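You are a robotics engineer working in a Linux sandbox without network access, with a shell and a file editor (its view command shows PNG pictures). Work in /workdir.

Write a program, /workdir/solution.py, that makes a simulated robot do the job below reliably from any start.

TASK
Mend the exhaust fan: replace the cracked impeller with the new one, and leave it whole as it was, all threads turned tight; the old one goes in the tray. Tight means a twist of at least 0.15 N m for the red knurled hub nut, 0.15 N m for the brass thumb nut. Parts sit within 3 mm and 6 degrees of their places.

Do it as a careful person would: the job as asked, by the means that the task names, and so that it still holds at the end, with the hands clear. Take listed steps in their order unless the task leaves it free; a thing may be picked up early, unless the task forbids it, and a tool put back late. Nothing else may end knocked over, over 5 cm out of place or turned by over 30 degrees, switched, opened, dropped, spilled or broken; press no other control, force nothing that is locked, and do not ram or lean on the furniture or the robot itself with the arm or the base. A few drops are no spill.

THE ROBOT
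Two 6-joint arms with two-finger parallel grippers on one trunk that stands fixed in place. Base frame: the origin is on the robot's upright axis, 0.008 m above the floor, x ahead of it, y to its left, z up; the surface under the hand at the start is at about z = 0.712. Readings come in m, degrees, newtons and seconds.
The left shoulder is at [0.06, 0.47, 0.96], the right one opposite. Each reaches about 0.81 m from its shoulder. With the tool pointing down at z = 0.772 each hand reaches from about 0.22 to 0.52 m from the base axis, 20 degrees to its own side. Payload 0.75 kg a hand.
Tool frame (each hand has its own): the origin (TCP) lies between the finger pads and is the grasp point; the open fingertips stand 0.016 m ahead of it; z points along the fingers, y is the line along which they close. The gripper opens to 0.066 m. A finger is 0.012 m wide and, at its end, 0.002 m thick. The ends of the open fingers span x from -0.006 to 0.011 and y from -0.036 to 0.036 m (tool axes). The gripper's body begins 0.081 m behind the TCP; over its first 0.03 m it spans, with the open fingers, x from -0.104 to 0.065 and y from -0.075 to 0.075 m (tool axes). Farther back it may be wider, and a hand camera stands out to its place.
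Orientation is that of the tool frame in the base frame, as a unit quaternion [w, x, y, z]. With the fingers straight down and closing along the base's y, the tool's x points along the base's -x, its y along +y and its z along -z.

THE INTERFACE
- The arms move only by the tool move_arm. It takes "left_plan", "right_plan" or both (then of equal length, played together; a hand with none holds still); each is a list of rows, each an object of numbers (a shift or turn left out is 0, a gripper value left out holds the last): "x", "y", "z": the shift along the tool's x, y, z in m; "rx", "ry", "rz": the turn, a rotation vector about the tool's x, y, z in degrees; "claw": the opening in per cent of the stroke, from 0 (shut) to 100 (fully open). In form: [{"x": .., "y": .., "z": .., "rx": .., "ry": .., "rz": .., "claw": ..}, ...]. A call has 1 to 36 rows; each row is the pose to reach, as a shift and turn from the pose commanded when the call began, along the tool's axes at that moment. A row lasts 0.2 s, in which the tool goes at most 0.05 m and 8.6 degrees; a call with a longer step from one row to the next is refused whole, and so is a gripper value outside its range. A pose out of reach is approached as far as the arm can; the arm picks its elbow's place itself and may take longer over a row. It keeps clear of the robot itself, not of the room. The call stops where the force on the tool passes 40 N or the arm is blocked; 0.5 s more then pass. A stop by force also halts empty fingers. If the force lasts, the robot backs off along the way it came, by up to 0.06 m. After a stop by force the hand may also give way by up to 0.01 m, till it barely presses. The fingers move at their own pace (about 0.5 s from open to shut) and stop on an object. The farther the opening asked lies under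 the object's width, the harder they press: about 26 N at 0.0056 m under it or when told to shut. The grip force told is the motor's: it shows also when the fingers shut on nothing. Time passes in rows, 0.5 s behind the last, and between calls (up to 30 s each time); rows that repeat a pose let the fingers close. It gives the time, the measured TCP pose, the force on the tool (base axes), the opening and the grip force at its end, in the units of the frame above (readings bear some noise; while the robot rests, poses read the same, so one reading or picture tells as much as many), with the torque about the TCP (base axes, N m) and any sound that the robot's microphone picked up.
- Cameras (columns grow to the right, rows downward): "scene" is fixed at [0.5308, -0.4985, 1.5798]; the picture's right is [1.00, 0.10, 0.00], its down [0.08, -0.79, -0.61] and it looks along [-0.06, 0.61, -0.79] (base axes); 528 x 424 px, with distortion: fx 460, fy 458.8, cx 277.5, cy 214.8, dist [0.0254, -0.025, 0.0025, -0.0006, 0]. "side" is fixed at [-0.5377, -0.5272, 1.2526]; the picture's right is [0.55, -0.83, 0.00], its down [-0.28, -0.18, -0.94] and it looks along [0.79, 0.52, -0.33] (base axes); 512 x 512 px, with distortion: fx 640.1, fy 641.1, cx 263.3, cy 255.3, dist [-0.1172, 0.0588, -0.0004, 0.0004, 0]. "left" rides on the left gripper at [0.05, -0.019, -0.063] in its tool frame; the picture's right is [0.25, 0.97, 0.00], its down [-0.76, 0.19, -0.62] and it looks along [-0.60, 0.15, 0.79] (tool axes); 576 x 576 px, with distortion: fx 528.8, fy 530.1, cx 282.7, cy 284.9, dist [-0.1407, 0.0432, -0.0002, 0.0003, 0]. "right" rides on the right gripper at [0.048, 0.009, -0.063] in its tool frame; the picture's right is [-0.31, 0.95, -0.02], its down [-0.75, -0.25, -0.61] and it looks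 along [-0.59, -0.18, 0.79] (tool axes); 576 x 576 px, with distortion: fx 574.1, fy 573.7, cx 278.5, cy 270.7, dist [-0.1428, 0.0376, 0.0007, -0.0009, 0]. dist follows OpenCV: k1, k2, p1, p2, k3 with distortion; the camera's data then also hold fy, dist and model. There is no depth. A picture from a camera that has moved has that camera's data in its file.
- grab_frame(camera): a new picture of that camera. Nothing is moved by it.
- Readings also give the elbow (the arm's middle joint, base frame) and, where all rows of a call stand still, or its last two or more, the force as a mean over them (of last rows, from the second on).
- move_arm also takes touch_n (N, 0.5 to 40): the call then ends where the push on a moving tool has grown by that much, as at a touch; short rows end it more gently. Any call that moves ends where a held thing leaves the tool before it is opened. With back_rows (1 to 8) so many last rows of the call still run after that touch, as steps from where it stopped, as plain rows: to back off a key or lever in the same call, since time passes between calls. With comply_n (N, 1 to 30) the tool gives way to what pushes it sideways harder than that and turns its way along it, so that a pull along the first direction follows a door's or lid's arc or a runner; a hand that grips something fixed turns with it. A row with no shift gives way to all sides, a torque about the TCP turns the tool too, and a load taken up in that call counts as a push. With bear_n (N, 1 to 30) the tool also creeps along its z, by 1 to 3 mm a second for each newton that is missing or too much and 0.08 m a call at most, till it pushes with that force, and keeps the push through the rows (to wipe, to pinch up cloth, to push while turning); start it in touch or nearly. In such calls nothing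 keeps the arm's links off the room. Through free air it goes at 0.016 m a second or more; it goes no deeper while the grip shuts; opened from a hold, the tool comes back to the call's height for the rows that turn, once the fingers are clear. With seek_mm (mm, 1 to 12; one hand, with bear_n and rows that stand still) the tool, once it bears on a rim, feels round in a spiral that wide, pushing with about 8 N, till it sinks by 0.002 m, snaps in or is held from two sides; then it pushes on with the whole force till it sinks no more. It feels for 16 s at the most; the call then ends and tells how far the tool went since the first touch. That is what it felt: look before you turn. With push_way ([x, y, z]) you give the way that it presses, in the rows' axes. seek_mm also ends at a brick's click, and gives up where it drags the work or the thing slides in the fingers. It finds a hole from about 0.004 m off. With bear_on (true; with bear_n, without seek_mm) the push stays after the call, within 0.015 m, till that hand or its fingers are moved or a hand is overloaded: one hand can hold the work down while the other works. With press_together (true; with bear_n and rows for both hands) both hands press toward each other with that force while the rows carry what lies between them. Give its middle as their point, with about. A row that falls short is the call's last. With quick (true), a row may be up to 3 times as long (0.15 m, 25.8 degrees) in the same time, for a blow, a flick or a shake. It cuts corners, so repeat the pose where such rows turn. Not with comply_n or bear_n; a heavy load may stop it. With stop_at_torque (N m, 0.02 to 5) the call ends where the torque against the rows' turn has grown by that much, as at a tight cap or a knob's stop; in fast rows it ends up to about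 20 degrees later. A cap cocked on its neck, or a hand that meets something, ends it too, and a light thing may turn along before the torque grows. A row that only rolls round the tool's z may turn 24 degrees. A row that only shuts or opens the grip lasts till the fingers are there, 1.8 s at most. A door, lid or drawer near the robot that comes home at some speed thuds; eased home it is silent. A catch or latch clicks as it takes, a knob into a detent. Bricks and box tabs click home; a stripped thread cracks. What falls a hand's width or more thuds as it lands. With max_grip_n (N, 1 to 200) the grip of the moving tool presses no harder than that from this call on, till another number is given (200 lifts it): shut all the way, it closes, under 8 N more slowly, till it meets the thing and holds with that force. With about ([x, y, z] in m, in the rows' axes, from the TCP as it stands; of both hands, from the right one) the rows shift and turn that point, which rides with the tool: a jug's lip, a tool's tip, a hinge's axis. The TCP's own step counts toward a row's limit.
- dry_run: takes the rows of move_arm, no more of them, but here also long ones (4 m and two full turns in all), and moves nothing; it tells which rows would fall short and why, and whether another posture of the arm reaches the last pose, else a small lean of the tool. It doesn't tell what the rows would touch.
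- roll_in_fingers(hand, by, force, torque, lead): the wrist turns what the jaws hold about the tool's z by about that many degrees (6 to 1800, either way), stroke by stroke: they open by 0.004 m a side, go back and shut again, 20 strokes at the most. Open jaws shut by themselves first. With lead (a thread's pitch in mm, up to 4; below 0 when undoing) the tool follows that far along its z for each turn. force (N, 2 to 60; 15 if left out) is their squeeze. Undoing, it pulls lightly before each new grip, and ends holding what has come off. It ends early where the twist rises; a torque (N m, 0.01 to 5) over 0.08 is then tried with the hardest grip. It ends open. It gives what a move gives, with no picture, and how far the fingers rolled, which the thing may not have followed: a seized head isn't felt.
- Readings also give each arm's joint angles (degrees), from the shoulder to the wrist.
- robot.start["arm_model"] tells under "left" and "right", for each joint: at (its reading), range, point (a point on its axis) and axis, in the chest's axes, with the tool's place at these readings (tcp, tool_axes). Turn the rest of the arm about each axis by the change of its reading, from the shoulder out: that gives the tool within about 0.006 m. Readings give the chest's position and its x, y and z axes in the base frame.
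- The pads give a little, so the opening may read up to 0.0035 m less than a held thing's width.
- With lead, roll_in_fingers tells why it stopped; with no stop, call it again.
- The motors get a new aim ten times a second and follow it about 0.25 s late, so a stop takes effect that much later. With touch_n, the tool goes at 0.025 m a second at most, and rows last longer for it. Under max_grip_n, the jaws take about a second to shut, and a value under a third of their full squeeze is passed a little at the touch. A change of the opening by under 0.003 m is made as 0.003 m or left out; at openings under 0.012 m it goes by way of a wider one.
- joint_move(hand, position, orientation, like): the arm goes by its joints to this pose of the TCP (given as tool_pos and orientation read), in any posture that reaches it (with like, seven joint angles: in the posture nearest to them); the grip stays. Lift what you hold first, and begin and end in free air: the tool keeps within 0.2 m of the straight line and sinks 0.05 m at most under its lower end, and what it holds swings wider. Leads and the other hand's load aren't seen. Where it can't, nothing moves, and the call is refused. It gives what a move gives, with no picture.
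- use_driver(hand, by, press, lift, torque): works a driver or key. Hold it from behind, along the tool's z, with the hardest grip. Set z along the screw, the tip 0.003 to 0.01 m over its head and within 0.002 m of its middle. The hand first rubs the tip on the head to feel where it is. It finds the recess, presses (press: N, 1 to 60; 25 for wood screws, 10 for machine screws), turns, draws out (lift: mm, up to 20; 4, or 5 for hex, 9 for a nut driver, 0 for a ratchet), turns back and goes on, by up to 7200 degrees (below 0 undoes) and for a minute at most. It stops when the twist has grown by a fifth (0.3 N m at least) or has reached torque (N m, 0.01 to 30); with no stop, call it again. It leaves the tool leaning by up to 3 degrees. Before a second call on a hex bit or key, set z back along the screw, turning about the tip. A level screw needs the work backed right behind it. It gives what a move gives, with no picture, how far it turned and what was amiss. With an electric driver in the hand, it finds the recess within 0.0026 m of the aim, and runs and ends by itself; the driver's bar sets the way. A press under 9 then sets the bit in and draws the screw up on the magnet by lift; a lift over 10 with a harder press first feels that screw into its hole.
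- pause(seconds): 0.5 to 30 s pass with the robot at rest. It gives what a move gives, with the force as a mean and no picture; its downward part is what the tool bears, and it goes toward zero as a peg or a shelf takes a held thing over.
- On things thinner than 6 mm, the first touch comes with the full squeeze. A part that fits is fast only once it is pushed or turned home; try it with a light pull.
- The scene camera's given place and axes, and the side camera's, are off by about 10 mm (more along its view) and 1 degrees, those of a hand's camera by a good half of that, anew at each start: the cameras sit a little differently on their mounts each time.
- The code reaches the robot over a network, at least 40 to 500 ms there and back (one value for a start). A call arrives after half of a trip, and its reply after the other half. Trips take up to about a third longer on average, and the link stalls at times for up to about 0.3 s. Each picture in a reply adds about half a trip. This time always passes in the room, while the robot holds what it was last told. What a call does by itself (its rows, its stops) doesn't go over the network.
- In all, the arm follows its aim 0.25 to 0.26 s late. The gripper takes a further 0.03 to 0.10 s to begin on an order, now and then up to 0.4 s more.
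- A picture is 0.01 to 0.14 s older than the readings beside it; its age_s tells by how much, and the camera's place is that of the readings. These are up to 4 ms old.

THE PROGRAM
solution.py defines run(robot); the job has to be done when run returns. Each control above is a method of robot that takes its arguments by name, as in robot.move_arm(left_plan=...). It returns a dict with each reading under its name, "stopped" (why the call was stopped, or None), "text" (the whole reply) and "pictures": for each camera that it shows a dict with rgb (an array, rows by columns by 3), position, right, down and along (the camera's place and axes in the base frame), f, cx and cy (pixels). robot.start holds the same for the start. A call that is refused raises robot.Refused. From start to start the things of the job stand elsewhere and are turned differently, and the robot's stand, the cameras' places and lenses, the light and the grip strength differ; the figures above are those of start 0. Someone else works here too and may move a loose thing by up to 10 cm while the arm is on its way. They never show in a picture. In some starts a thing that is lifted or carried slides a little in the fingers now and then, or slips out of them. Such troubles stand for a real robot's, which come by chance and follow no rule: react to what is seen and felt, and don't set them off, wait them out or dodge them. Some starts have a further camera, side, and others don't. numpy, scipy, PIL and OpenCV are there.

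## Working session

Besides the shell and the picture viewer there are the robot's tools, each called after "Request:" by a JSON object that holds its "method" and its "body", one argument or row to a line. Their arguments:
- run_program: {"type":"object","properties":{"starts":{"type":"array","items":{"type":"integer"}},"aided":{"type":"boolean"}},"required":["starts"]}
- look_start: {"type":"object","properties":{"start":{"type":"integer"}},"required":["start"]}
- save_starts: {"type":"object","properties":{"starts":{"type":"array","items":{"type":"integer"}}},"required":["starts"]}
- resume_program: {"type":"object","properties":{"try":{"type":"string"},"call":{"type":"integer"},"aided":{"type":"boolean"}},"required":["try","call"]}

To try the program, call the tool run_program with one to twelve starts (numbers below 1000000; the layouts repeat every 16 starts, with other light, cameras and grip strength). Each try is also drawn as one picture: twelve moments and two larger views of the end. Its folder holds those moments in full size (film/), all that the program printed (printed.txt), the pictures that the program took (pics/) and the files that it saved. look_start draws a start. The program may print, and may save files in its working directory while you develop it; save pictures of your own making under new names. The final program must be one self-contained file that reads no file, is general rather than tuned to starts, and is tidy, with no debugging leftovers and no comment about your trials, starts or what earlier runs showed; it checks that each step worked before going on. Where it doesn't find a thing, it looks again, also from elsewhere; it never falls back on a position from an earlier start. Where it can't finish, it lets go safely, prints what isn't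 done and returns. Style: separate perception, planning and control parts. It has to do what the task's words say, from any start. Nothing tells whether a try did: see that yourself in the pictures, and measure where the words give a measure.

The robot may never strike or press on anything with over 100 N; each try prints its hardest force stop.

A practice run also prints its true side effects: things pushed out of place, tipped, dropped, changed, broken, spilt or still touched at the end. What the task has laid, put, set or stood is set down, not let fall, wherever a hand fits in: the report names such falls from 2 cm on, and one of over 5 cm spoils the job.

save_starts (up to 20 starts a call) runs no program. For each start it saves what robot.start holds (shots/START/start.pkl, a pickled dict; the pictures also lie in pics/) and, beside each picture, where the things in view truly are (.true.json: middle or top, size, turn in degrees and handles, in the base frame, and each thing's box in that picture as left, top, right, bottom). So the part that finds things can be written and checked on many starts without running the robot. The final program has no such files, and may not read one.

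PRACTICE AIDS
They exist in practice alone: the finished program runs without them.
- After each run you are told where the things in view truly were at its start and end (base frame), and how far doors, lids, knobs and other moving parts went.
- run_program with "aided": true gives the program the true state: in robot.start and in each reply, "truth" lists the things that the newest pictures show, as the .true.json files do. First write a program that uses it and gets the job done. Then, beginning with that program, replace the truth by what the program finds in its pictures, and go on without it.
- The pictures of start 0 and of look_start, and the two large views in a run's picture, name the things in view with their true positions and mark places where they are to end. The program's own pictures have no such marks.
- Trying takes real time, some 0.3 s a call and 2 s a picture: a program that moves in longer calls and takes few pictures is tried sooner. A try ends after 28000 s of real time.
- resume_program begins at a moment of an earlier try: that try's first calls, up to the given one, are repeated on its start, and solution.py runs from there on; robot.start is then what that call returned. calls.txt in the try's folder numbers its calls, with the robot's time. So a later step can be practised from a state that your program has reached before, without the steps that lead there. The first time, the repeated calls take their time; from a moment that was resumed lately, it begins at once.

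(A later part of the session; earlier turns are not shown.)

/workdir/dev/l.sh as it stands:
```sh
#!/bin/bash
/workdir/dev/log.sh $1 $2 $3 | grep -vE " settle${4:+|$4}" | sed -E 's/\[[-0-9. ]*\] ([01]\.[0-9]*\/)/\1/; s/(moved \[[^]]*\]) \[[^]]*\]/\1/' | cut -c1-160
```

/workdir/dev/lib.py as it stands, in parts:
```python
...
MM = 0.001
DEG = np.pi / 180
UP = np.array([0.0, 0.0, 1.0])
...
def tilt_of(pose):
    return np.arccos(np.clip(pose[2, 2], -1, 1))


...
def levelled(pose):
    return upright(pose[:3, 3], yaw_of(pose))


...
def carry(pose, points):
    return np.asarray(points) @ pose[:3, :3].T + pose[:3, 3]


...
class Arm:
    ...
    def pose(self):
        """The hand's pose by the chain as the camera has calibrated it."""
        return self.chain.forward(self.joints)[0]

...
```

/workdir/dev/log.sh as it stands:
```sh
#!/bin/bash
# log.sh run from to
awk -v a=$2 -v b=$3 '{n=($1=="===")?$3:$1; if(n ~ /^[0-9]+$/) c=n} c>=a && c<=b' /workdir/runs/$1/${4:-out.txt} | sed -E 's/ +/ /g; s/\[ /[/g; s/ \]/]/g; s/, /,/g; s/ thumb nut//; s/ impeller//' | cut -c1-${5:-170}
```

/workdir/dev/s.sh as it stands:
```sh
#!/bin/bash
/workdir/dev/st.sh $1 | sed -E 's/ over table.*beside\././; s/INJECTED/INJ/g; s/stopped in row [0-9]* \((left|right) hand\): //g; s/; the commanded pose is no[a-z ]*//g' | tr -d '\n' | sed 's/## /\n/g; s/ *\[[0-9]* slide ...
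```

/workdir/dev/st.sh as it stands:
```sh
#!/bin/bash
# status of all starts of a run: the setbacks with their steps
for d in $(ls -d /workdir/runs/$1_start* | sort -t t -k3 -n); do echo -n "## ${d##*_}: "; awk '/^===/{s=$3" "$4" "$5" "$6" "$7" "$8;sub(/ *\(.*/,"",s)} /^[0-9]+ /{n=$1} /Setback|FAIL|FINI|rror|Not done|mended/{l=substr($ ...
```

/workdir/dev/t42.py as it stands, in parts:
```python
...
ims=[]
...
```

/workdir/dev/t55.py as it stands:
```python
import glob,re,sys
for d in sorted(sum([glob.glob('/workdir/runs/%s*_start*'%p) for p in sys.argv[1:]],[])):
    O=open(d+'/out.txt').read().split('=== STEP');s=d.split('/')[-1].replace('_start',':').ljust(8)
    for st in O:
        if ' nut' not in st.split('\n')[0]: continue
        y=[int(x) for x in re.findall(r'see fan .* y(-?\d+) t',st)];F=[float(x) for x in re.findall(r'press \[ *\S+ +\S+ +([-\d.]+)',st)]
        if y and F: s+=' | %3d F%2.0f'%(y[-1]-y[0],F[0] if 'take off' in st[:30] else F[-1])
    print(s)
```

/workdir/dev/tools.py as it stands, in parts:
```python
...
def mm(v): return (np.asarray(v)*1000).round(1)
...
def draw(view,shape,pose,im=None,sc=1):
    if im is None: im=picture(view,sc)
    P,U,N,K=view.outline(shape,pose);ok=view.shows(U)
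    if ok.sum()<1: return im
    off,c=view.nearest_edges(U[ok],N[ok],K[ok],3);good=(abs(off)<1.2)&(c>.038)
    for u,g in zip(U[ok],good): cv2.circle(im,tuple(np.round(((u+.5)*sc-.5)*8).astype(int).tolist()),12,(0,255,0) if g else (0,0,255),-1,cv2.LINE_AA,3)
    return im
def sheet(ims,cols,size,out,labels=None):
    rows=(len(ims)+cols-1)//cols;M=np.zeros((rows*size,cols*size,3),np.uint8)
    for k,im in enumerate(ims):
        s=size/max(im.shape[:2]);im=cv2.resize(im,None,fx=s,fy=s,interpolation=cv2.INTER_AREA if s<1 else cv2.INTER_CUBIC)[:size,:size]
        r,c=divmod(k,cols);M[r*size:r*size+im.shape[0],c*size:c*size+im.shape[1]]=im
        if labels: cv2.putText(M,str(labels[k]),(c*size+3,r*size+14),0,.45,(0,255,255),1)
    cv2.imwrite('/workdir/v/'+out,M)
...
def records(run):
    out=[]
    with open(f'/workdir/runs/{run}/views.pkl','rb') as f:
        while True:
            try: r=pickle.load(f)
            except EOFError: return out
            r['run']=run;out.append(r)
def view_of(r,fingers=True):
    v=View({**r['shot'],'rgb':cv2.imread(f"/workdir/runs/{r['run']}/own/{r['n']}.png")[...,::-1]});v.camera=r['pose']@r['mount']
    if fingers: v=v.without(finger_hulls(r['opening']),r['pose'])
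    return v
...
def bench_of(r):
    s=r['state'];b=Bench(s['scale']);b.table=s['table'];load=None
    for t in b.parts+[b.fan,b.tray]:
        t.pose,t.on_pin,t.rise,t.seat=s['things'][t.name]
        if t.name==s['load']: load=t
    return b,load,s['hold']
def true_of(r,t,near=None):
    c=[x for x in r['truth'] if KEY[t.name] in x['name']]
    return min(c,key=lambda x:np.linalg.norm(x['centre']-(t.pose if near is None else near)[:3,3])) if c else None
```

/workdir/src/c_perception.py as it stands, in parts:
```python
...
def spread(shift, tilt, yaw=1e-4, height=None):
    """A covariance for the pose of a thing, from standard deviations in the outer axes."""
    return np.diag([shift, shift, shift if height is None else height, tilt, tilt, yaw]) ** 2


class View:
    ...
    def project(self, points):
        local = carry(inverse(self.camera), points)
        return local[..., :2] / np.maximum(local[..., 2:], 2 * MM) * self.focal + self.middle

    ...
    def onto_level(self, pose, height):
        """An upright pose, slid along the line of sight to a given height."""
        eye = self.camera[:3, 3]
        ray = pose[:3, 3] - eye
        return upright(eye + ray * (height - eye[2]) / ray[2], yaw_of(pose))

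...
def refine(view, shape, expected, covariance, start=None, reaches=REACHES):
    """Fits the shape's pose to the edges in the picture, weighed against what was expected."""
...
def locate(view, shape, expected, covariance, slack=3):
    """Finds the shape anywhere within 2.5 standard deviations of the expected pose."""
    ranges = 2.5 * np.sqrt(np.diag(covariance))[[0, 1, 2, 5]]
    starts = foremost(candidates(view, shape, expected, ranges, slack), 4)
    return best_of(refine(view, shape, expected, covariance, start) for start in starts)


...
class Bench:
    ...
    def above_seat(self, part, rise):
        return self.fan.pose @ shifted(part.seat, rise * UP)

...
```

Request:
{"method": "run_program", "body": {
  "starts": [87,66,96,97,99,100,102,104,105,107,110,111],
  "aided": true
}}

```text
start 87: the program ran to its end; ended at 1586 s after 877 calls; force stops 0; side effects: none; picture: runs/039_start87/film.png
truly, at the start (base frame, m): new impeller middle [0.298, -0.027, 0.724], turned 65.0 degrees; wire guard middle [0.36, 0.172, 0.792], turned -38.0 degrees; red knurled hub nut middle [0.36, 0.172, 0.787], turned -83.0 degrees; brass thumb nut middle [0.285, 0.23, 0.779], turned -83.0 degrees; brass thumb nut middle [0.434, 0.114, 0.779], turned -83.0 degrees; cracked impeller middle [0.36, 0.169, 0.754], turned -83.0 degrees; fan scrap top [0.234, -0.183, 0.715], turned -117.0 degrees; wide yellow tape roll middle [0.494, -0.097, 0.739], turned -97.0 degrees; green exhaust fan middle [0.36, 0.172, 0.749], turned -83.0 degrees; batten holder middle [0.442, -0.159, 0.731], turned -97.0 degrees; see-through carrier bag middle [0.459, -0.215, 0.769]; tray middle [0.234, -0.183, 0.721], turned -117.0 degrees; ceiling rose middle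 [0.522, -0.213, 0.765], turned -97.0 degrees; batten holder middle [0.432, -0.228, 0.731], turned -97.0 degrees; ceiling rose middle [0.548, -0.147, 0.727], turned -97.0 degrees; junction box middle [0.528, -0.217, 0.73], turned -117.0 degrees
truly, at the end (base frame, m): new impeller middle [0.347, 0.184, 0.754], turned 134.0 degrees; brass collar middle [0.35, 0.183, 0.773], turned -68.0 degrees; wire guard middle [0.349, 0.183, 0.792], turned -37.0 degrees; red knurled hub nut middle [0.349, 0.182, 0.787], turned 43.0 degrees; brass thumb nut middle [0.274, 0.239, 0.779], turned -70.0 degrees; brass thumb nut middle [0.425, 0.126, 0.779], turned 60.0 degrees; cracked impeller middle [0.231, -0.187, 0.729], turned 170.0 degrees; fan scrap top [0.234, -0.183, 0.715], turned -117.0 degrees; lead's lamp holder middle [0.421, -0.425, 0.727], turned 112.0 degrees; lamp holder push bar middle [0.422, -0.428, 0.727], slid to -0.003 (shut -0.003, open 0.003); holder box middle [0.456, -0.543, 0.742], turned -97.0 degrees; screw box middle [0.431, -0.299, 0.727], turned -92.0 degrees; green lead middle [0.594, -0.415, 0.766]; drill bit box middle [0.561, -0.4, 0.734], turned -97.0 degrees; see-through carrier bag middle [0.459, -0.215, 0.769]; batten holder middle [0.432, -0.228, 0.731], turned -97.0 degrees
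truly, parts that move: lamp holder push bar slides from -3 (shut) to 3 (open) mm: -3 at the start, -3 to -3 on the way, -3 at the end

start 66: the program ran to its end; ended at 2058 s after 927 calls; force stops 0; side effects: none; picture: runs/039_start66/film.png
truly, at the start (base frame, m): new impeller middle [0.456, 0.018, 0.74], turned 78.0 degrees; brass collar middle [0.518, 0.178, 0.789], turned -106.0 degrees; wire guard middle [0.518, 0.178, 0.808], turned -61.0 degrees; red knurled hub nut middle [0.518, 0.178, 0.803], turned -106.0 degrees; brass thumb nut middle [0.471, 0.261, 0.795], turned -106.0 degrees; brass thumb nut middle [0.564, 0.096, 0.795], turned -106.0 degrees; cracked impeller middle [0.517, 0.175, 0.77], turned -106.0 degrees; fan scrap top [0.426, -0.207, 0.73], turned -99.0 degrees; green exhaust fan middle [0.518, 0.178, 0.765], turned -106.0 degrees; tray middle [0.426, -0.207, 0.736], turned -99.0 degrees; batten holder middle [0.613, -0.173, 0.746], turned -95.0 degrees; see-through carrier bag middle [0.632, -0.229, 0.785]; wide yellow tape roll middle [0.664, -0.11, 0.757], turned -95.0 degrees; batten holder middle [0.605, -0.242, 0.746], turned -95.0 degrees; screw box middle [0.607, -0.313, 0.744], turned -90.0 degrees; ceiling rose middle [0.695, -0.225, 0.78], turned -95.0 degrees
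truly, at the end (base frame, m): new impeller middle [0.512, 0.183, 0.77], turned 111.0 degrees; wire guard middle [0.514, 0.179, 0.808], turned -60.0 degrees; red knurled hub nut middle [0.513, 0.18, 0.803], turned -113.0 degrees; brass thumb nut middle [0.466, 0.262, 0.795], turned -43.0 degrees; brass thumb nut middle [0.56, 0.098, 0.795], turned -130.0 degrees; cracked impeller middle [0.423, -0.209, 0.744], turned -123.0 degrees; fan scrap top [0.426, -0.207, 0.73], turned -99.0 degrees; tray middle [0.426, -0.207, 0.736], turned -99.0 degrees; lead's lamp holder middle [0.61, -0.453, 0.743], turned 119.0 degrees; lamp holder push bar middle [0.611, -0.456, 0.742], slid to -0.003 (shut -0.003, open 0.003); screw box middle [0.607, -0.313, 0.744], turned -90.0 degrees; green exhaust fan middle [0.513, 0.18, 0.765], turned -105.0 degrees; holder box middle [0.637, -0.556, 0.758], turned -95.0 degrees; batten holder middle [0.605, -0.242, 0.746], turned -95.0 degrees
truly, parts that move: lamp holder push bar slides from -3 (shut) to 3 (open) mm: -3 at the start, -3 to -3 on the way, -3 at the end

start 96: the program ran to its end; ended at 1550 s after 800 calls; force stops 0; side effects: none; picture: runs/039_start96/film.png
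truly, at the start (base frame, m): new impeller middle [0.441, 0.078, 0.727], turned 40.0 degrees; brass collar middle [0.526, 0.205, 0.778], turned -118.0 degrees; wire guard middle [0.526, 0.205, 0.798], turned -73.0 degrees; red knurled hub nut middle [0.526, 0.205, 0.793], turned -118.0 degrees; brass thumb nut middle [0.496, 0.299, 0.785], turned -118.0 degrees; brass thumb nut middle [0.556, 0.11, 0.785], turned -118.0 degrees; cracked impeller middle [0.525, 0.202, 0.759], turned -118.0 degrees; fan scrap top [0.387, -0.118, 0.716], turned -81.0 degrees; tray middle [0.387, -0.118, 0.722], turned -81.0 degrees; batten holder middle [0.579, -0.121, 0.733], turned -103.0 degrees; see-through carrier bag middle [0.59, -0.179, 0.77]; batten holder middle [0.562, -0.188, 0.733], turned -103.0 degrees; wide yellow tape roll middle [0.636, -0.065, 0.742], turned -103.0 degrees; green exhaust fan middle [0.526, 0.205, 0.753], turned -118.0 degrees; screw box middle [0.555, -0.259, 0.731], turned -97.0 degrees; ceiling rose middle [0.654, -0.183, 0.766], turned -102.0 degrees
truly, at the end (base frame, m): new impeller middle [0.524, 0.208, 0.759], turned 98.0 degrees; brass collar middle [0.524, 0.205, 0.778], turned -117.0 degrees; wire guard middle [0.524, 0.205, 0.798], turned -72.0 degrees; red knurled hub nut middle [0.524, 0.205, 0.793], turned -148.0 degrees; brass thumb nut middle [0.494, 0.3, 0.785], turned 90.0 degrees; brass thumb nut middle [0.554, 0.111, 0.785], turned -139.0 degrees; cracked impeller middle [0.384, -0.119, 0.731], turned 177.0 degrees; fan scrap top [0.387, -0.118, 0.716], turned -81.0 degrees; lead's lamp holder middle [0.511, -0.362, 0.729], turned 114.0 degrees; lamp holder push bar middle [0.511, -0.365, 0.729], slid to -0.003 (shut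 -0.003, open 0.003); holder box middle [0.555, -0.504, 0.746], turned -103.0 degrees; fan plate box middle [0.551, -0.628, 0.769], turned -52.0 degrees; screw box middle [0.555, -0.259, 0.731], turned -97.0 degrees; white cable coil middle [0.548, -0.631, 0.734], turned -102.0 degrees; green exhaust fan middle [0.524, 0.205, 0.753], turned -118.0 degrees; white carrier bag middle [0.65, -0.59, 0.777]
truly, parts that move: lamp holder push bar slides from -3 (shut) to 3 (open) mm: -3 at the start, -3 to -3 on the way, -3 at the end

start 97: the program ran to its end; ended at 1412 s after 841 calls; force stops 0; side effects: none; picture: runs/039_start97/film.png
truly, at the start (base frame, m): new impeller middle [0.438, 0.075, 0.736], turned 19.0 degrees; brass collar middle [0.44, 0.273, 0.787], turned -83.0 degrees; wire guard middle [0.44, 0.273, 0.807], turned -38.0 degrees; red knurled hub nut middle [0.44, 0.273, 0.802], turned -83.0 degrees; brass thumb nut middle [0.362, 0.334, 0.794], turned -83.0 degrees; brass thumb nut middle [0.517, 0.212, 0.794], turned -83.0 degrees; cracked impeller middle [0.44, 0.27, 0.768], turned -83.0 degrees; fan scrap top [0.447, -0.086, 0.726], turned -102.0 degrees; tray middle [0.447, -0.086, 0.732], turned -102.0 degrees; green exhaust fan middle [0.44, 0.273, 0.762], turned -83.0 degrees; see-through carrier bag middle [0.638, -0.079, 0.78]; batten holder middle [0.61, -0.028, 0.744], turned -84.0 degrees; batten holder middle [0.615, -0.097, 0.744], turned -84.0 degrees; wide yellow tape roll middle [0.646, 0.044, 0.752], turned -84.0 degrees; screw box middle [0.63, -0.167, 0.739], turned -79.0 degrees; ceiling rose middle [0.7, -0.064, 0.777], turned -84.0 degrees
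truly, at the end (base frame, m): new impeller middle [0.428, 0.281, 0.768], turned 59.0 degrees; brass collar middle [0.426, 0.278, 0.787], turned -99.0 degrees; wire guard middle [0.427, 0.278, 0.807], turned -39.0 degrees; red knurled hub nut middle [0.426, 0.279, 0.802], turned 69.0 degrees; brass thumb nut middle [0.35, 0.341, 0.794], turned 67.0 degrees; brass thumb nut middle [0.503, 0.216, 0.794], turned 80.0 degrees; cracked impeller middle [0.448, -0.088, 0.74], turned -118.0 degrees; fan scrap top [0.447, -0.086, 0.726], turned -102.0 degrees; green exhaust fan middle [0.426, 0.279, 0.762], turned -84.0 degrees; lead's lamp holder middle [0.641, -0.298, 0.739], turned 121.0 degrees; lamp holder push bar middle [0.642, -0.301, 0.738], slid to -0.003 (shut -0.003, open 0.003)
truly, parts that move: lamp holder push bar slides from -3 (shut) to 3 (open) mm: -3 at the start, -3 to -3 on the way, -3 at the end

start 99: the program ran to its end; ended at 1625 s after 813 calls; force stops 0; side effects: none; picture: runs/039_start99/film.png
truly, at the start (base frame, m): new impeller middle [0.344, 0.008, 0.732], turned -30.0 degrees; brass collar middle [0.454, 0.201, 0.782], turned -100.0 degrees; wire guard middle [0.454, 0.201, 0.801], turned -55.0 degrees; red knurled hub nut middle [0.454, 0.201, 0.796], turned -100.0 degrees; brass thumb nut middle [0.398, 0.28, 0.788], turned -100.0 degrees; brass thumb nut middle [0.51, 0.122, 0.788], turned -100.0 degrees; cracked impeller middle [0.454, 0.198, 0.763], turned -100.0 degrees; fan scrap top [0.34, -0.151, 0.721], turned -89.0 degrees; green exhaust fan middle [0.454, 0.201, 0.757], turned -100.0 degrees; tray middle [0.34, -0.151, 0.727], turned -89.0 degrees; batten holder middle [0.533, -0.163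, 0.738], turned -101.0 degrees; see-through carrier bag middle [0.545, -0.22, 0.775]; wide yellow tape roll middle [0.589, -0.104, 0.746], turned -101.0 degrees
truly, at the end (base frame, m): new impeller middle [0.454, 0.201, 0.763], turned -28.0 degrees; brass collar middle [0.451, 0.203, 0.782], turned -106.0 degrees; wire guard middle [0.451, 0.203, 0.801], turned -54.0 degrees; red knurled hub nut middle [0.451, 0.203, 0.796], turned -1.0 degrees; brass thumb nut middle [0.394, 0.281, 0.788], turned 120.0 degrees; brass thumb nut middle [0.508, 0.125, 0.788], turned -77.0 degrees; cracked impeller middle [0.333, -0.155, 0.736], turned -117.0 degrees; fan scrap top [0.34, -0.151, 0.721], turned -89.0 degrees; lead's lamp holder middle [0.486, -0.443, 0.734], turned 125.0 degrees; lamp holder push bar middle [0.487, -0.446, 0.734], slid to -0.003 (shut -0.003, open 0.003); holder box middle [0.522, -0.545, 0.751], turned -99.0 degrees; screw box middle [0.513, -0.302, 0.734], turned -95.0 degrees; green exhaust fan middle [0.451, 0.203, 0.757], turned -99.0 degrees; batten holder middle [0.518, -0.23, 0.738], turned -101.0 degrees; fan plate box middle [0.519, -0.67, 0.774], turned -52.0 degrees; see-through carrier bag middle [0.545, -0.22, 0.775]
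truly, parts that move: lamp holder push bar slides from -3 (shut) to 3 (open) mm: -3 at the start, -3 to -3 on the way, -3 at the end

start 100: the program ran to its end; ended at 1457 s after 831 calls; force stops 0; side effects: none; picture: runs/039_start100/film.png
truly, at the start (base frame, m): new impeller middle [0.418, 0.062, 0.727], turned -139.0 degrees; brass collar middle [0.486, 0.243, 0.778], turned -108.0 degrees; wire guard middle [0.486, 0.243, 0.797], turned -63.0 degrees; red knurled hub nut middle [0.486, 0.243, 0.793], turned -108.0 degrees; brass thumb nut middle [0.441, 0.33, 0.785], turned -108.0 degrees; brass thumb nut middle [0.53, 0.155, 0.785], turned -108.0 degrees; cracked impeller middle [0.485, 0.24, 0.759], turned -108.0 degrees; fan scrap top [0.405, -0.164, 0.717], turned -96.0 degrees; tray middle [0.405, -0.164, 0.723], turned -96.0 degrees; green exhaust fan middle [0.486, 0.243, 0.753], turned -108.0 degrees; batten holder middle [0.583, -0.117, 0.735], turned -98.0 degrees; see-through carrier bag middle [0.599, -0.173, 0.771]; batten holder middle [0.571, -0.185, 0.735], turned -98.0 degrees; wide yellow tape roll middle [0.637, -0.056, 0.743], turned -98.0 degrees; screw box middle [0.569, -0.256, 0.73], turned -93.0 degrees
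truly, at the end (base frame, m): new impeller middle [0.475, 0.241, 0.759], turned -104.0 degrees; brass collar middle [0.475, 0.244, 0.778], turned -97.0 degrees; wire guard middle [0.476, 0.244, 0.797], turned -58.0 degrees; red knurled hub nut middle [0.475, 0.245, 0.793], turned -113.0 degrees; brass thumb nut middle [0.423, 0.328, 0.785], turned 0.0 degrees; brass thumb nut middle [0.528, 0.161, 0.785], turned 139.0 degrees; cracked impeller middle [0.405, -0.165, 0.732], turned -115.0 degrees; fan scrap top [0.405, -0.164, 0.717], turned -96.0 degrees; green exhaust fan middle [0.475, 0.245, 0.753], turned -103.0 degrees; lead's lamp holder middle [0.569, -0.395, 0.73], turned 111.0 degrees; lamp holder push bar middle [0.569, -0.398, 0.729], slid to -0.003 (shut -0.003, open 0.003); holder box middle [0.588, -0.5, 0.747], turned -98.0 degrees; tray middle [0.405, -0.164, 0.723], turned -96.0 degrees; screw box middle [0.569, -0.256, 0.73], turned -93.0 degrees; fan plate box middle [0.593, -0.624, 0.769], turned -48.0 degrees; white cable coil middle [0.59, -0.628, 0.734], turned -98.0 degrees
truly, parts that move: lamp holder push bar slides from -3 (shut) to 3 (open) mm: -3 at the start, -3 to -3 on the way, -3 at the end

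start 102: the program ran to its end; ended at 1474 s after 746 calls; force stops 0; side effects: none; picture: runs/039_start102/film.png
truly, at the start (base frame, m): new impeller middle [0.318, -0.097, 0.74], turned -44.0 degrees; brass collar middle [0.36, 0.306, 0.79], turned -87.0 degrees; wire guard middle [0.36, 0.306, 0.809], turned -42.0 degrees; red knurled hub nut middle [0.36, 0.306, 0.805], turned -87.0 degrees; brass thumb nut middle [0.287, 0.372, 0.797], turned -87.0 degrees; brass thumb nut middle [0.432, 0.24, 0.797], turned -87.0 degrees; cracked impeller middle [0.36, 0.303, 0.771], turned -87.0 degrees; fan scrap top [0.327, 0.107, 0.729], turned -78.0 degrees; tray middle [0.327, 0.107, 0.734], turned -78.0 degrees; green exhaust fan middle [0.36, 0.306, 0.765], turned -87.0 degrees; batten holder middle [0.513, -0.011, 0.747], turned -88.0 degrees; see-through carrier bag middle [0.539, -0.063, 0.783]; exhaust fan leaflet middle [0.651, 0.479, 0.858], turned -82.0 degrees; batten holder middle [0.514, -0.08, 0.747], turned -88.0 degrees; wide yellow tape roll middle [0.554, 0.059, 0.758], turned -88.0 degrees; screw box middle [0.525, -0.151, 0.743], turned -83.0 degrees
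truly, at the end (base frame, m): new impeller middle [0.347, 0.317, 0.771], turned -16.0 degrees; brass collar middle [0.343, 0.318, 0.79], turned -95.0 degrees; wire guard middle [0.343, 0.318, 0.809], turned -43.0 degrees; red knurled hub nut middle [0.343, 0.318, 0.805], turned -70.0 degrees; brass thumb nut middle [0.272, 0.384, 0.797], turned 119.0 degrees; brass thumb nut middle [0.415, 0.251, 0.797], turned -8.0 degrees; cracked impeller middle [0.326, 0.106, 0.743], turned -118.0 degrees; fan scrap top [0.327, 0.107, 0.729], turned -78.0 degrees; green exhaust fan middle [0.343, 0.318, 0.765], turned -88.0 degrees; holder box middle [0.588, -0.387, 0.759], turned -88.0 degrees; exhaust fan leaflet middle [0.651, 0.479, 0.858], turned -82.0 degrees; fan plate box middle [0.616, -0.508, 0.781], turned -38.0 degrees; white cable coil middle [0.614, -0.512, 0.746], turned -88.0 degrees; tray middle [0.327, 0.107, 0.734], turned -78.0 degrees; white carrier bag middle [0.703, -0.444, 0.79]; screw box middle [0.525, -0.151, 0.743], turned -83.0 degrees
truly, parts that move: lamp holder push bar slides from -3 (shut) to 3 (open) mm: -3 at the start, -3 to -3 on the way, -3 at the end

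start 104: the program ran to its end; ended at 1551 s after 852 calls; force stops 0; side effects: none; picture: runs/039_start104/film.png
truly, at the start (base frame, m): new impeller middle [0.361, -0.174, 0.738], turned 69.0 degrees; brass collar middle [0.419, 0.17, 0.787], turned -72.0 degrees; wire guard middle [0.419, 0.17, 0.805], turned -27.0 degrees; red knurled hub nut middle [0.419, 0.17, 0.8], turned -72.0 degrees; brass thumb nut middle [0.337, 0.213, 0.793], turned -72.0 degrees; brass thumb nut middle [0.502, 0.128, 0.793], turned -72.0 degrees; cracked impeller middle [0.42, 0.168, 0.768], turned -72.0 degrees; fan scrap top [0.378, -0.039, 0.728], turned -89.0 degrees; tray middle [0.378, -0.039, 0.734], turned -89.0 degrees; batten holder middle [0.56, -0.142, 0.747], turned -90.0 degrees; green exhaust fan middle [0.419, 0.17, 0.763], turned -72.0 degrees; see-through carrier bag middle [0.584, -0.195, 0.783]; wide yellow tape roll middle [0.604, -0.074, 0.753], turned -90.0 degrees; batten holder middle [0.558, -0.211, 0.747], turned -90.0 degrees; ceiling rose middle [0.646, -0.186, 0.779], turned -90.0 degrees; screw box middle [0.566, -0.282, 0.741], turned -85.0 degrees
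truly, at the end (base frame, m): new impeller middle [0.407, 0.179, 0.768], turned 141.0 degrees; brass collar middle [0.409, 0.178, 0.787], turned -66.0 degrees; wire guard middle [0.41, 0.178, 0.805], turned -29.0 degrees; red knurled hub nut middle [0.409, 0.178, 0.8], turned -91.0 degrees; brass thumb nut middle [0.328, 0.223, 0.793], turned 46.0 degrees; brass thumb nut middle [0.49, 0.132, 0.793], turned 160.0 degrees; cracked impeller middle [0.377, -0.043, 0.742], turned -122.0 degrees; fan scrap top [0.378, -0.039, 0.728], turned -89.0 degrees; lead's lamp holder middle [0.575, -0.412, 0.742], turned 123.0 degrees; lamp holder push bar middle [0.576, -0.415, 0.741], slid to -0.003 (shut -0.003, open 0.003); green exhaust fan middle [0.409, 0.178, 0.763], turned -74.0 degrees; screw box middle [0.566, -0.282, 0.741], turned -85.0 degrees; holder box middle [0.62, -0.521, 0.757], turned -90.0 degrees; batten holder middle [0.558, -0.211, 0.747], turned -90.0 degrees; see-through carrier bag middle [0.584, -0.195, 0.783]
truly, parts that move: lamp holder push bar slides from -3 (shut) to 3 (open) mm: -3 at the start, -3 to -3 on the way, -3 at the end

start 105: the program ran to its end; ended at 1418 s after 808 calls; force stops 0; side effects: none; picture: runs/039_start105/film.png
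truly, at the start (base frame, m): new impeller middle [0.308, -0.063, 0.736], turned -103.0 degrees; brass collar middle [0.386, 0.152, 0.786], turned -102.0 degrees; wire guard middle [0.386, 0.152, 0.804], turned -57.0 degrees; red knurled hub nut middle [0.386, 0.152, 0.8], turned -102.0 degrees; brass thumb nut middle [0.335, 0.232, 0.792], turned -102.0 degrees; brass thumb nut middle [0.438, 0.072, 0.792], turned -102.0 degrees; cracked impeller middle [0.386, 0.149, 0.767], turned -102.0 degrees; fan scrap top [0.253, -0.24, 0.726], turned -118.0 degrees; green exhaust fan middle [0.386, 0.152, 0.761], turned -102.0 degrees; wide yellow tape roll middle [0.496, -0.152, 0.754], turned -103.0 degrees; batten holder middle [0.44, -0.207, 0.743], turned -103.0 degrees; see-through carrier bag middle [0.451, -0.263, 0.778]; tray middle [0.253, -0.24, 0.731], turned -118.0 degrees; batten holder middle [0.422, -0.273, 0.743], turned -103.0 degrees; ceiling rose middle [0.514, -0.269, 0.778], turned -103.0 degrees; ceiling rose middle [0.546, -0.205, 0.738], turned -103.0 degrees
truly, at the end (base frame, m): new impeller middle [0.375, 0.158, 0.767], turned -102.0 degrees; brass collar middle [0.375, 0.161, 0.786], turned -114.0 degrees; wire guard middle [0.375, 0.162, 0.804], turned -56.0 degrees; red knurled hub nut middle [0.375, 0.161, 0.8], turned -155.0 degrees; brass thumb nut middle [0.322, 0.24, 0.792], turned -43.0 degrees; brass thumb nut middle [0.428, 0.082, 0.792], turned 68.0 degrees; cracked impeller middle [0.254, -0.242, 0.74], turned -111.0 degrees; fan scrap top [0.253, -0.24, 0.726], turned -118.0 degrees; lead's lamp holder middle [0.375, -0.465, 0.739], turned 131.0 degrees; lamp holder push bar middle [0.377, -0.468, 0.739], slid to -0.003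 (shut -0.003, open 0.003); screw box middle [0.415, -0.344, 0.739], turned -97.0 degrees; holder box middle [0.414, -0.589, 0.754], turned -103.0 degrees; see-through carrier bag middle [0.451, -0.263, 0.778]; green lead middle [0.561, -0.478, 0.776]; batten holder middle [0.422, -0.273, 0.743], turned -103.0 degrees; drill bit box middle [0.533, -0.458, 0.746], turned -103.0 degrees
truly, parts that move: lamp holder push bar slides from -3 (shut) to 3 (open) mm: -3 at the start, -3 to -3 on the way, -3 at the end

start 107: the program ran to its end; ended at 1438 s after 789 calls; force stops 0; side effects: none; picture: runs/039_start107/film.png
truly, at the start (base frame, m): new impeller middle [0.341, 0.049, 0.728], turned 114.0 degrees; brass collar middle [0.397, 0.227, 0.778], turned -92.0 degrees; wire guard middle [0.397, 0.227, 0.797], turned -47.0 degrees; red knurled hub nut middle [0.397, 0.227, 0.792], turned -92.0 degrees; brass thumb nut middle [0.331, 0.298, 0.784], turned -92.0 degrees; brass thumb nut middle [0.463, 0.156, 0.784], turned -92.0 degrees; cracked impeller middle [0.397, 0.224, 0.758], turned -92.0 degrees; fan scrap top [0.354, -0.128, 0.717], turned -108.0 degrees; tray middle [0.354, -0.128, 0.723], turned -108.0 degrees; green exhaust fan middle [0.397, 0.227, 0.753], turned -92.0 degrees; batten holder middle [0.545, -0.106, 0.735], turned -90.0 degrees; wide yellow tape roll middle [0.589, -0.039, 0.744], turned -90.0 degrees; see-through carrier bag middle [0.569, -0.159, 0.771]; batten holder middle [0.543, -0.175, 0.735], turned -90.0 degrees; ceiling rose middle [0.632, -0.15, 0.767], turned -90.0 degrees; ceiling rose middle [0.649, -0.08, 0.729], turned -90.0 degrees
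truly, at the end (base frame, m): new impeller middle [0.391, 0.232, 0.758], turned 126.0 degrees; brass collar middle [0.394, 0.229, 0.778], turned -105.0 degrees; wire guard middle [0.394, 0.229, 0.797], turned -47.0 degrees; red knurled hub nut middle [0.393, 0.229, 0.792], turned -82.0 degrees; brass thumb nut middle [0.327, 0.3, 0.784], turned 50.0 degrees; brass thumb nut middle [0.459, 0.159, 0.784], turned -161.0 degrees; cracked impeller middle [0.349, -0.13, 0.731], turned -107.0 degrees; fan scrap top [0.354, -0.128, 0.717], turned -108.0 degrees; green exhaust fan middle [0.393, 0.229, 0.753], turned -92.0 degrees; lead's lamp holder middle [0.568, -0.386, 0.73], turned 133.0 degrees; lamp holder push bar middle [0.57, -0.389, 0.73], slid to -0.003 (shut -0.003, open 0.003); holder box middle [0.605, -0.485, 0.749], turned -90.0 degrees; screw box middle [0.551, -0.246, 0.731], turned -85.0 degrees; tray middle [0.354, -0.128, 0.723], turned -108.0 degrees; fan plate box middle [0.628, -0.607, 0.769], turned -40.0 degrees; batten holder middle [0.543, -0.175, 0.735], turned -90.0 degrees
truly, parts that move: lamp holder push bar slides from -3 (shut) to 3 (open) mm: -3 at the start, -3 to -3 on the way, -3 at the end

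start 110: the program ran to its end; ended at 1488 s after 835 calls; force stops 0; side effects: none; picture: runs/039_start110/film.png
truly, at the start (base frame, m): new impeller middle [0.457, -0.009, 0.734], turned -110.0 degrees; brass collar middle [0.5, 0.154, 0.783], turned -119.0 degrees; wire guard middle [0.5, 0.154, 0.801], turned -74.0 degrees; red knurled hub nut middle [0.5, 0.154, 0.797], turned -119.0 degrees; brass thumb nut middle [0.474, 0.244, 0.789], turned -119.0 degrees; brass thumb nut middle [0.527, 0.063, 0.789], turned -119.0 degrees; cracked impeller middle [0.499, 0.151, 0.764], turned -119.0 degrees; fan scrap top [0.336, -0.172, 0.723], turned -104.0 degrees; tray middle [0.336, -0.172, 0.729], turned -104.0 degrees; green exhaust fan middle [0.5, 0.154, 0.758], turned -119.0 degrees; batten holder middle [0.552, -0.201, 0.742], turned -102.0 degrees; see-through carrier bag middle [0.564, -0.258, 0.778]; wide yellow tape roll middle [0.609, -0.145, 0.749], turned -103.0 degrees; batten holder middle [0.535, -0.268, 0.742], turned -102.0 degrees; exhaust fan leaflet middle [0.803, 0.124, 0.852], turned -112.0 degrees; screw box middle [0.528, -0.339, 0.737], turned -97.0 degrees
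truly, at the end (base frame, m): new impeller middle [0.496, 0.154, 0.764], turned -121.0 degrees; brass collar middle [0.497, 0.157, 0.783], turned -109.0 degrees; wire guard middle [0.497, 0.157, 0.801], turned -73.0 degrees; red knurled hub nut middle [0.497, 0.157, 0.797], turned 50.0 degrees; brass thumb nut middle [0.469, 0.247, 0.789], turned -20.0 degrees; brass thumb nut middle [0.524, 0.066, 0.789], turned 138.0 degrees; cracked impeller middle [0.333, -0.175, 0.738], turned -119.0 degrees; fan scrap top [0.336, -0.172, 0.723], turned -104.0 degrees; lead's lamp holder middle [0.476, -0.477, 0.737], turned 108.0 degrees; lamp holder push bar middle [0.477, -0.48, 0.736], slid to -0.003 (shut -0.003, open 0.003); screw box middle [0.528, -0.339, 0.737], turned -97.0 degrees; holder box middle [0.529, -0.584, 0.754], turned -102.0 degrees; batten holder middle [0.535, -0.268, 0.742], turned -102.0 degrees; tray middle [0.336, -0.172, 0.729], turned -104.0 degrees; see-through carrier bag middle [0.564, -0.258, 0.778]; green exhaust fan middle [0.497, 0.157, 0.758], turned -118.0 degrees
truly, parts that move: lamp holder push bar slides from -3 (shut) to 3 (open) mm: -3 at the start, -3 to -3 on the way, -3 at the end

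start 111: the program ran to its end; ended at 1727 s after 848 calls; force stops 0; side effects: none; picture: runs/039_start111/film.png
truly, at the start (base frame, m): new impeller middle [0.278, -0.241, 0.738], turned -153.0 degrees; brass collar middle [0.438, 0.153, 0.789], turned -91.0 degrees; wire guard middle [0.438, 0.153, 0.808], turned -46.0 degrees; red knurled hub nut middle [0.438, 0.153, 0.803], turned -91.0 degrees; brass thumb nut middle [0.37, 0.223, 0.795], turned -91.0 degrees; brass thumb nut middle [0.506, 0.084, 0.795], turned -91.0 degrees; cracked impeller middle [0.438, 0.15, 0.769], turned -91.0 degrees; fan scrap top [0.382, -0.05, 0.728], turned -81.0 degrees; tray middle [0.382, -0.05, 0.733], turned -81.0 degrees; green exhaust fan middle [0.438, 0.153, 0.764], turned -91.0 degrees; batten holder middle [0.513, -0.216, 0.745], turned -102.0 degrees; see-through carrier bag middle [0.525, -0.272, 0.781]; wide yellow tape roll middle [0.569, -0.158, 0.754], turned -102.0 degrees; batten holder middle [0.497, -0.283, 0.745], turned -102.0 degrees; ceiling rose middle [0.589, -0.276, 0.776], turned -102.0 degrees; screw box middle [0.491, -0.354, 0.741], turned -97.0 degrees
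truly, at the end (base frame, m): new impeller middle [0.433, 0.155, 0.769], turned -163.0 degrees; brass collar middle [0.436, 0.155, 0.789], turned -94.0 degrees; wire guard middle [0.437, 0.156, 0.808], turned -46.0 degrees; red knurled hub nut middle [0.436, 0.156, 0.803], turned 133.0 degrees; brass thumb nut middle [0.368, 0.225, 0.795], turned 30.0 degrees; brass thumb nut middle [0.504, 0.087, 0.795], turned 137.0 degrees; cracked impeller middle [0.381, -0.054, 0.742], turned -118.0 degrees; fan scrap top [0.382, -0.05, 0.728], turned -81.0 degrees; lead's lamp holder middle [0.46, -0.453, 0.741], turned 140.0 degrees; lamp holder push bar middle [0.462, -0.456, 0.74], slid to -0.003 (shut -0.003, open 0.003); screw box middle [0.491, -0.354, 0.741], turned -97.0 degrees; holder box middle [0.496, -0.599, 0.759], turned -102.0 degrees; batten holder middle [0.497, -0.283, 0.745], turned -102.0 degrees; see-through carrier bag middle [0.525, -0.272, 0.781]; ceiling rose middle [0.589, -0.276, 0.776], turned -102.0 degrees; drill bit box middle [0.612, -0.465, 0.748], turned -102.0 degrees
truly, parts that move: lamp holder push bar slides from -3 (shut) to 3 (open) mm: -3 at the start, -3 to -3 on the way, -3 at the end
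```

```bash
cd /workdir && dev/s.sh 039 && python dev/t55.py 039 | cut -c1-200
```

```text
start66:   [587 fit the far thumb nut] @694 the far thumb nut does not come off its pin. @755 the held thing left the tool OK
start87: OK
start96: OK
start97:   [556 fit the guard] @560 the guard is not where it was. OK
start99: OK
start100:   [598 fit the far thumb nut] @608 the held thing left the tool OK
start102: OK
start104: OK
start105: OK
start107: OK
start110:   [547 fit the guard] @557 the held thing left the tool OK
start111: OK
039:100  |   1 F16 |   2 F17 |   1 F18 |   0 F 4 |   0 F 4 |   1 F11
039:102  |   0 F16 |  -1 F16 |   0 F15 |   1 F11 |   0 F 6 |  -1 F16
039:104  |  -1 F15 |   0 F16 |   1 F18 |  -1 F10 |  -2 F 9 |   1 F 7
039:105  |   0 F15 |   1 F15 |   0 F17 |   0 F 7 |  -1 F 4 |   1 F11
039:107  |   0 F16 |   0 F18 |   0 F16 |   0 F10 |   0 F 3 |   1 F14
039:110  |   2 F15 |   2 F19 |   1 F16 |   0 F 6 |  -1 F 5 |   1 F 5
039:111  |   0 F11 |   0 F13 |   2 F16 |   0 F 7 |   0 F 4 |  -1 F 9
039:66   |   1 F15 |   0 F16 |   0 F17 |  -1 F 6 |   0 F 7 |   1 F 9
039:87   |   0 F17 |   0 F15 |   1 F16 |   0 F 9 |   0 F 5 |   0 F14
039:96   |   1 F16 |  -1 F17 |   0 F17 |  -1 F 5 |  -1 F 4 |   0 F 8
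039:97   |   0 F16 |   0 F15 |   0 F16 |   0 F 8 |  -1 F 3 |   0 F12
039:99   |   1 F16 |   0 F14 |   1 F16 |   0 F 7 |   0 F 4 |   2 F 8
```

```bash
cd /workdir && dev/l.sh 039_start66 587 700 | cut -c1-170 | head -90; grep -h "tightened" runs/039_start*/out.txt | sed 's/.*The //' | awk '{printf "%s ",$(NF-2)}'
```

```text
=== STEP 587 fit the far (1686s)
588 grip far l [-16. 0.]
588 pick_up l far -16 0
588 approach l far -16 0
590 see far [-0.2 -0.1 0.] 0.99/76 T[510,339,726] y111 t0
592 see far [0.3 0.5 -0.2] 0.91/70 T[510,339,726] y111 t0
594 see far [-0.3 -0. -0.2] 0.82/63 T[510,339,726] y111 t0
594 take l far -16 0
596 thread_on l far
599 held [0.1 -0.4 -0.1] 1.00/50 w23.6 F[-3.4 3.4 -1.4] T[445,358,726] y7 t0
599 see fan [0.9 0.6 -0.9] 0.90/191 T[466,211,726] y-106 t0
599 offset [2.7 32.1] travel 11.1
601 held [-0. -0. 0.] 1.00/50 w23.6 F[0.7 -0.1 -1.7] T[445,358,726] y7 t0
601 see fan [-0.5 0.2 0.3] 0.91/140 T[466,211,726] y-106 t0
601 offset [0.8 21.2] travel 11.1
605 press [-1.4 1.4 0.9]
606 moved [-0. 0.1 0.5] F [1.5 -1.1 4.5]
607 held [-0.1 0.2 0.6] 0.98/47 w23.2 F[1.5 -1.1 4.5] T[445,358,726] y7 t0
607 see fan [0.2 -0.2 -0.] 0.92/114 T[466,211,726] y-106 t0
607 offset [0.4 7.3] travel 11.1
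608 press [-3.8 3.4 3.5]
609 drew 1.7 True
609 let_go l
611 runs_down l far
613 see far [-0.9 0.3 0.9] 0.84/64 T[512,128,793] y-85 t0 rise 6.52
617 press [-1.4 1.1 3.4]
623 see far [-1.1 0. -0.9] 0.82/63 T[511,128,792] y-43 t0 rise 5.64
625 press [-5. 4.7 1.8]
631 see far [-0.5 0.1 -0.7] 0.82/63 T[510,128,791] y2 t0 rise 4.98
634 press [-1.8 1. 2.3]
640 see far [-1.8 0.2 -1.2] 0.86/65 T[508,129,790] y47 t0 rise 3.76
644 press [-3.2 2.8 5.]
650 see far [-1. 0.3 -1.4] 0.87/67 T[508,129,790] y93 t0 rise 2.38
653 press [4.7 -2. 5.9]
659 see far [-1.3 -0.2 2.1] 0.82/62 T[506,129,789] y140 t0 rise 4.45
661 sits_home l far
663 see far [0.1 -0.3 -1.3] 0.82/63 T[506,129,789] y140 t0 rise 3.11
663 see fan [2.6 0.8 0.1] 0.91/251 T[462,213,726] y-107 t0
663 pull_off l far
663 approach l far -37
666 see fan [0.3 -0.5 -0.3] 0.75/132 T[462,213,726] y-107 t0
668 see far [-0.3 0.1 -0.6] 0.84/65 T[506,129,789] y140 t0 rise 2.31
670 see far [0.5 -0.1 -0.6] 0.86/66 T[506,129,789] y140 t0 rise 1.67
670 unscrew l far
672 see far [-0.2 0.4 1.8] 0.86/66 T[506,129,789] y140 t0 rise 3.46
675 press [-2.1 1.9 16.]
683 see far [-0.4 0.4 -0.3] 0.90/69 T[506,129,790] y108 t0 rise 3.15
688 see far [-1. 0.3 0.5] 0.90/69 T[505,129,790] y63 t0 rise 3.67
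689 take l far 160
692 moved [-2.7 1.9 -10.] F [1.4 -0.5 -6.3]
693 held [-0.2 0.5 -0.] 0.98/45 w22.0 F[1.4 -0.5 -6.3] T[501,132,795] y15 t1
693 see fan [-3. 1.3 2.4] 0.92/98 T[458,216,726] y-108 t1
693 offset [0.5 4.7] travel 11.1
694 moved [-1. 0.2 2.] F [-3.6 1.4 5.6]
Setback: the far does not come off its pin.
694 withdraw l
694 let_go l
699 find l far
0.29 0.32 0.31 0.34 0.34 0.29 0.29 0.30 0.30 0.29 0.28 0.32 0.30 0.28 0.29 0.30 0.32 0.28 0.30 0.34 0.30 0.29 0.34 0.30 0.33 0.29 0.28 0.28 0.33 0.28 0.31 0.28 0.30 0.29 0.28 0.29 
```

```bash
cd /workdir/dev && cat t42.py; cat > t60.py <<'E'
from tools import *
run=sys.argv[1];k=int(sys.argv[2]);ns=[int(a) for a in sys.argv[3:]];ims=[];L=[]
for r in records(run):
    if r['n'] not in ns: continue
    b,load,hold=bench_of(r);p=b.parts[k];v=view_of(r)
    f=locate(v,p.shape,levelled(p.pose),spread(1.5*MM,.5*DEG,1e-4,1.5*MM),4)
    alts=[refine(v,p.shape,s,spread(1.5*MM,.5*DEG,1e-4,.2*MM),reaches=(4,3,3)) for s in [v.onto_level(f.pose,f.pose[2,3]+d*MM) for d in(-3,-2,-1,0,1,2)]]
    print(r['n'],'rise %.2f'%(1000*(f.pose-b.above_seat(p,0))[2,3]),'%.2f/%d'%f[2:],mm(np.sqrt(np.diag(f.covariance)[:3])),'tilt %.1f'%(tilt_of(f.pose)/DEG),['%.1f:%d'%(1000*(a.pose-b.above_seat(p,0))[2,3],a.count) for a in alts],true_of(r,p)['foot_top_z'])
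    im=draw(v,p.shape,f.pose,sc=2);u=(v.project(carry(f.pose,8*MM*UP))*2).astype(int);ims.append(im[max(u[1]-230,0):u[1]+230,max(u[0]-230,0):u[0]+230]);L.append(r['n'])
sheet(ims,3,420,'a.png',L)
E
python t60.py 039_start66 1 640 650 659 670 672 683
```

```text
"""scan in one picture: run:n:partindex"""
from tools import *
ims=[]
for a in sys.argv[1:]:
    run,n,k=a.split(':');r=[r for r in records(run) if r['n']==int(n)][0];b,_,_=bench_of(r);t=(b.parts+[b.fan,b.tray])[int(k)];v=view_of(r);t0=time.time()
    fs=b.scan(v,t);x=true_of(r,t);print(n,'true',x and (x['centre'],x['yaw'],x['tilt'],x['foot_top_z']),round(time.time()-t0))
    im=picture(v)
    for f in fs[:4]: print('  ',mm(f.pose[:3,3]),round(tilt_of(f.pose)/DEG),'%.2f/%d'%f[2:]);draw(v,b.shape_of(t),f.pose,im)
    ims.append(im)
sheet(ims,min(len(ims),2),608,'a.png')
640 rise 3.76 0.86/65 [0.2 0.2 0.2] tilt 0.3 ['0.8:35', '2.1:54', '3.0:65', '3.7:64', '4.5:70', '5.4:43'] [0.79, 0.806]
650 rise 2.38 0.87/67 [0.2 0.1 0.2] tilt 0.1 ['-0.6:35', '0.6:46', '1.7:63', '2.4:67', '3.1:62', '4.2:46'] [0.79, 0.806]
659 rise 4.45 0.82/62 [0.1 0.1 0.2] tilt 0.2 ['1.5:39', '2.7:36', '3.8:65', '4.5:61', '5.2:59', '6.2:52'] [0.789, 0.805]
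670 rise 1.67 0.86/66 [0.2 0.1 0.2] tilt 0.3 ['-1.3:41', '-0.0:47', '1.0:68', '1.6:65', '2.5:64', '3.4:59'] [0.789, 0.805]
672 rise 3.46 0.86/66 [0.2 0.1 0.2] tilt 0.1 ['0.5:36', '1.8:46', '2.7:68', '3.5:65', '4.2:60', '5.3:53'] [0.789, 0.805]
683 rise 3.15 0.90/69 [0.2 0.1 0.2] tilt 0.1 ['0.2:38', '1.4:52', '2.5:70', '3.1:69', '3.9:62', '5.0:49'] [0.79, 0.806]
```

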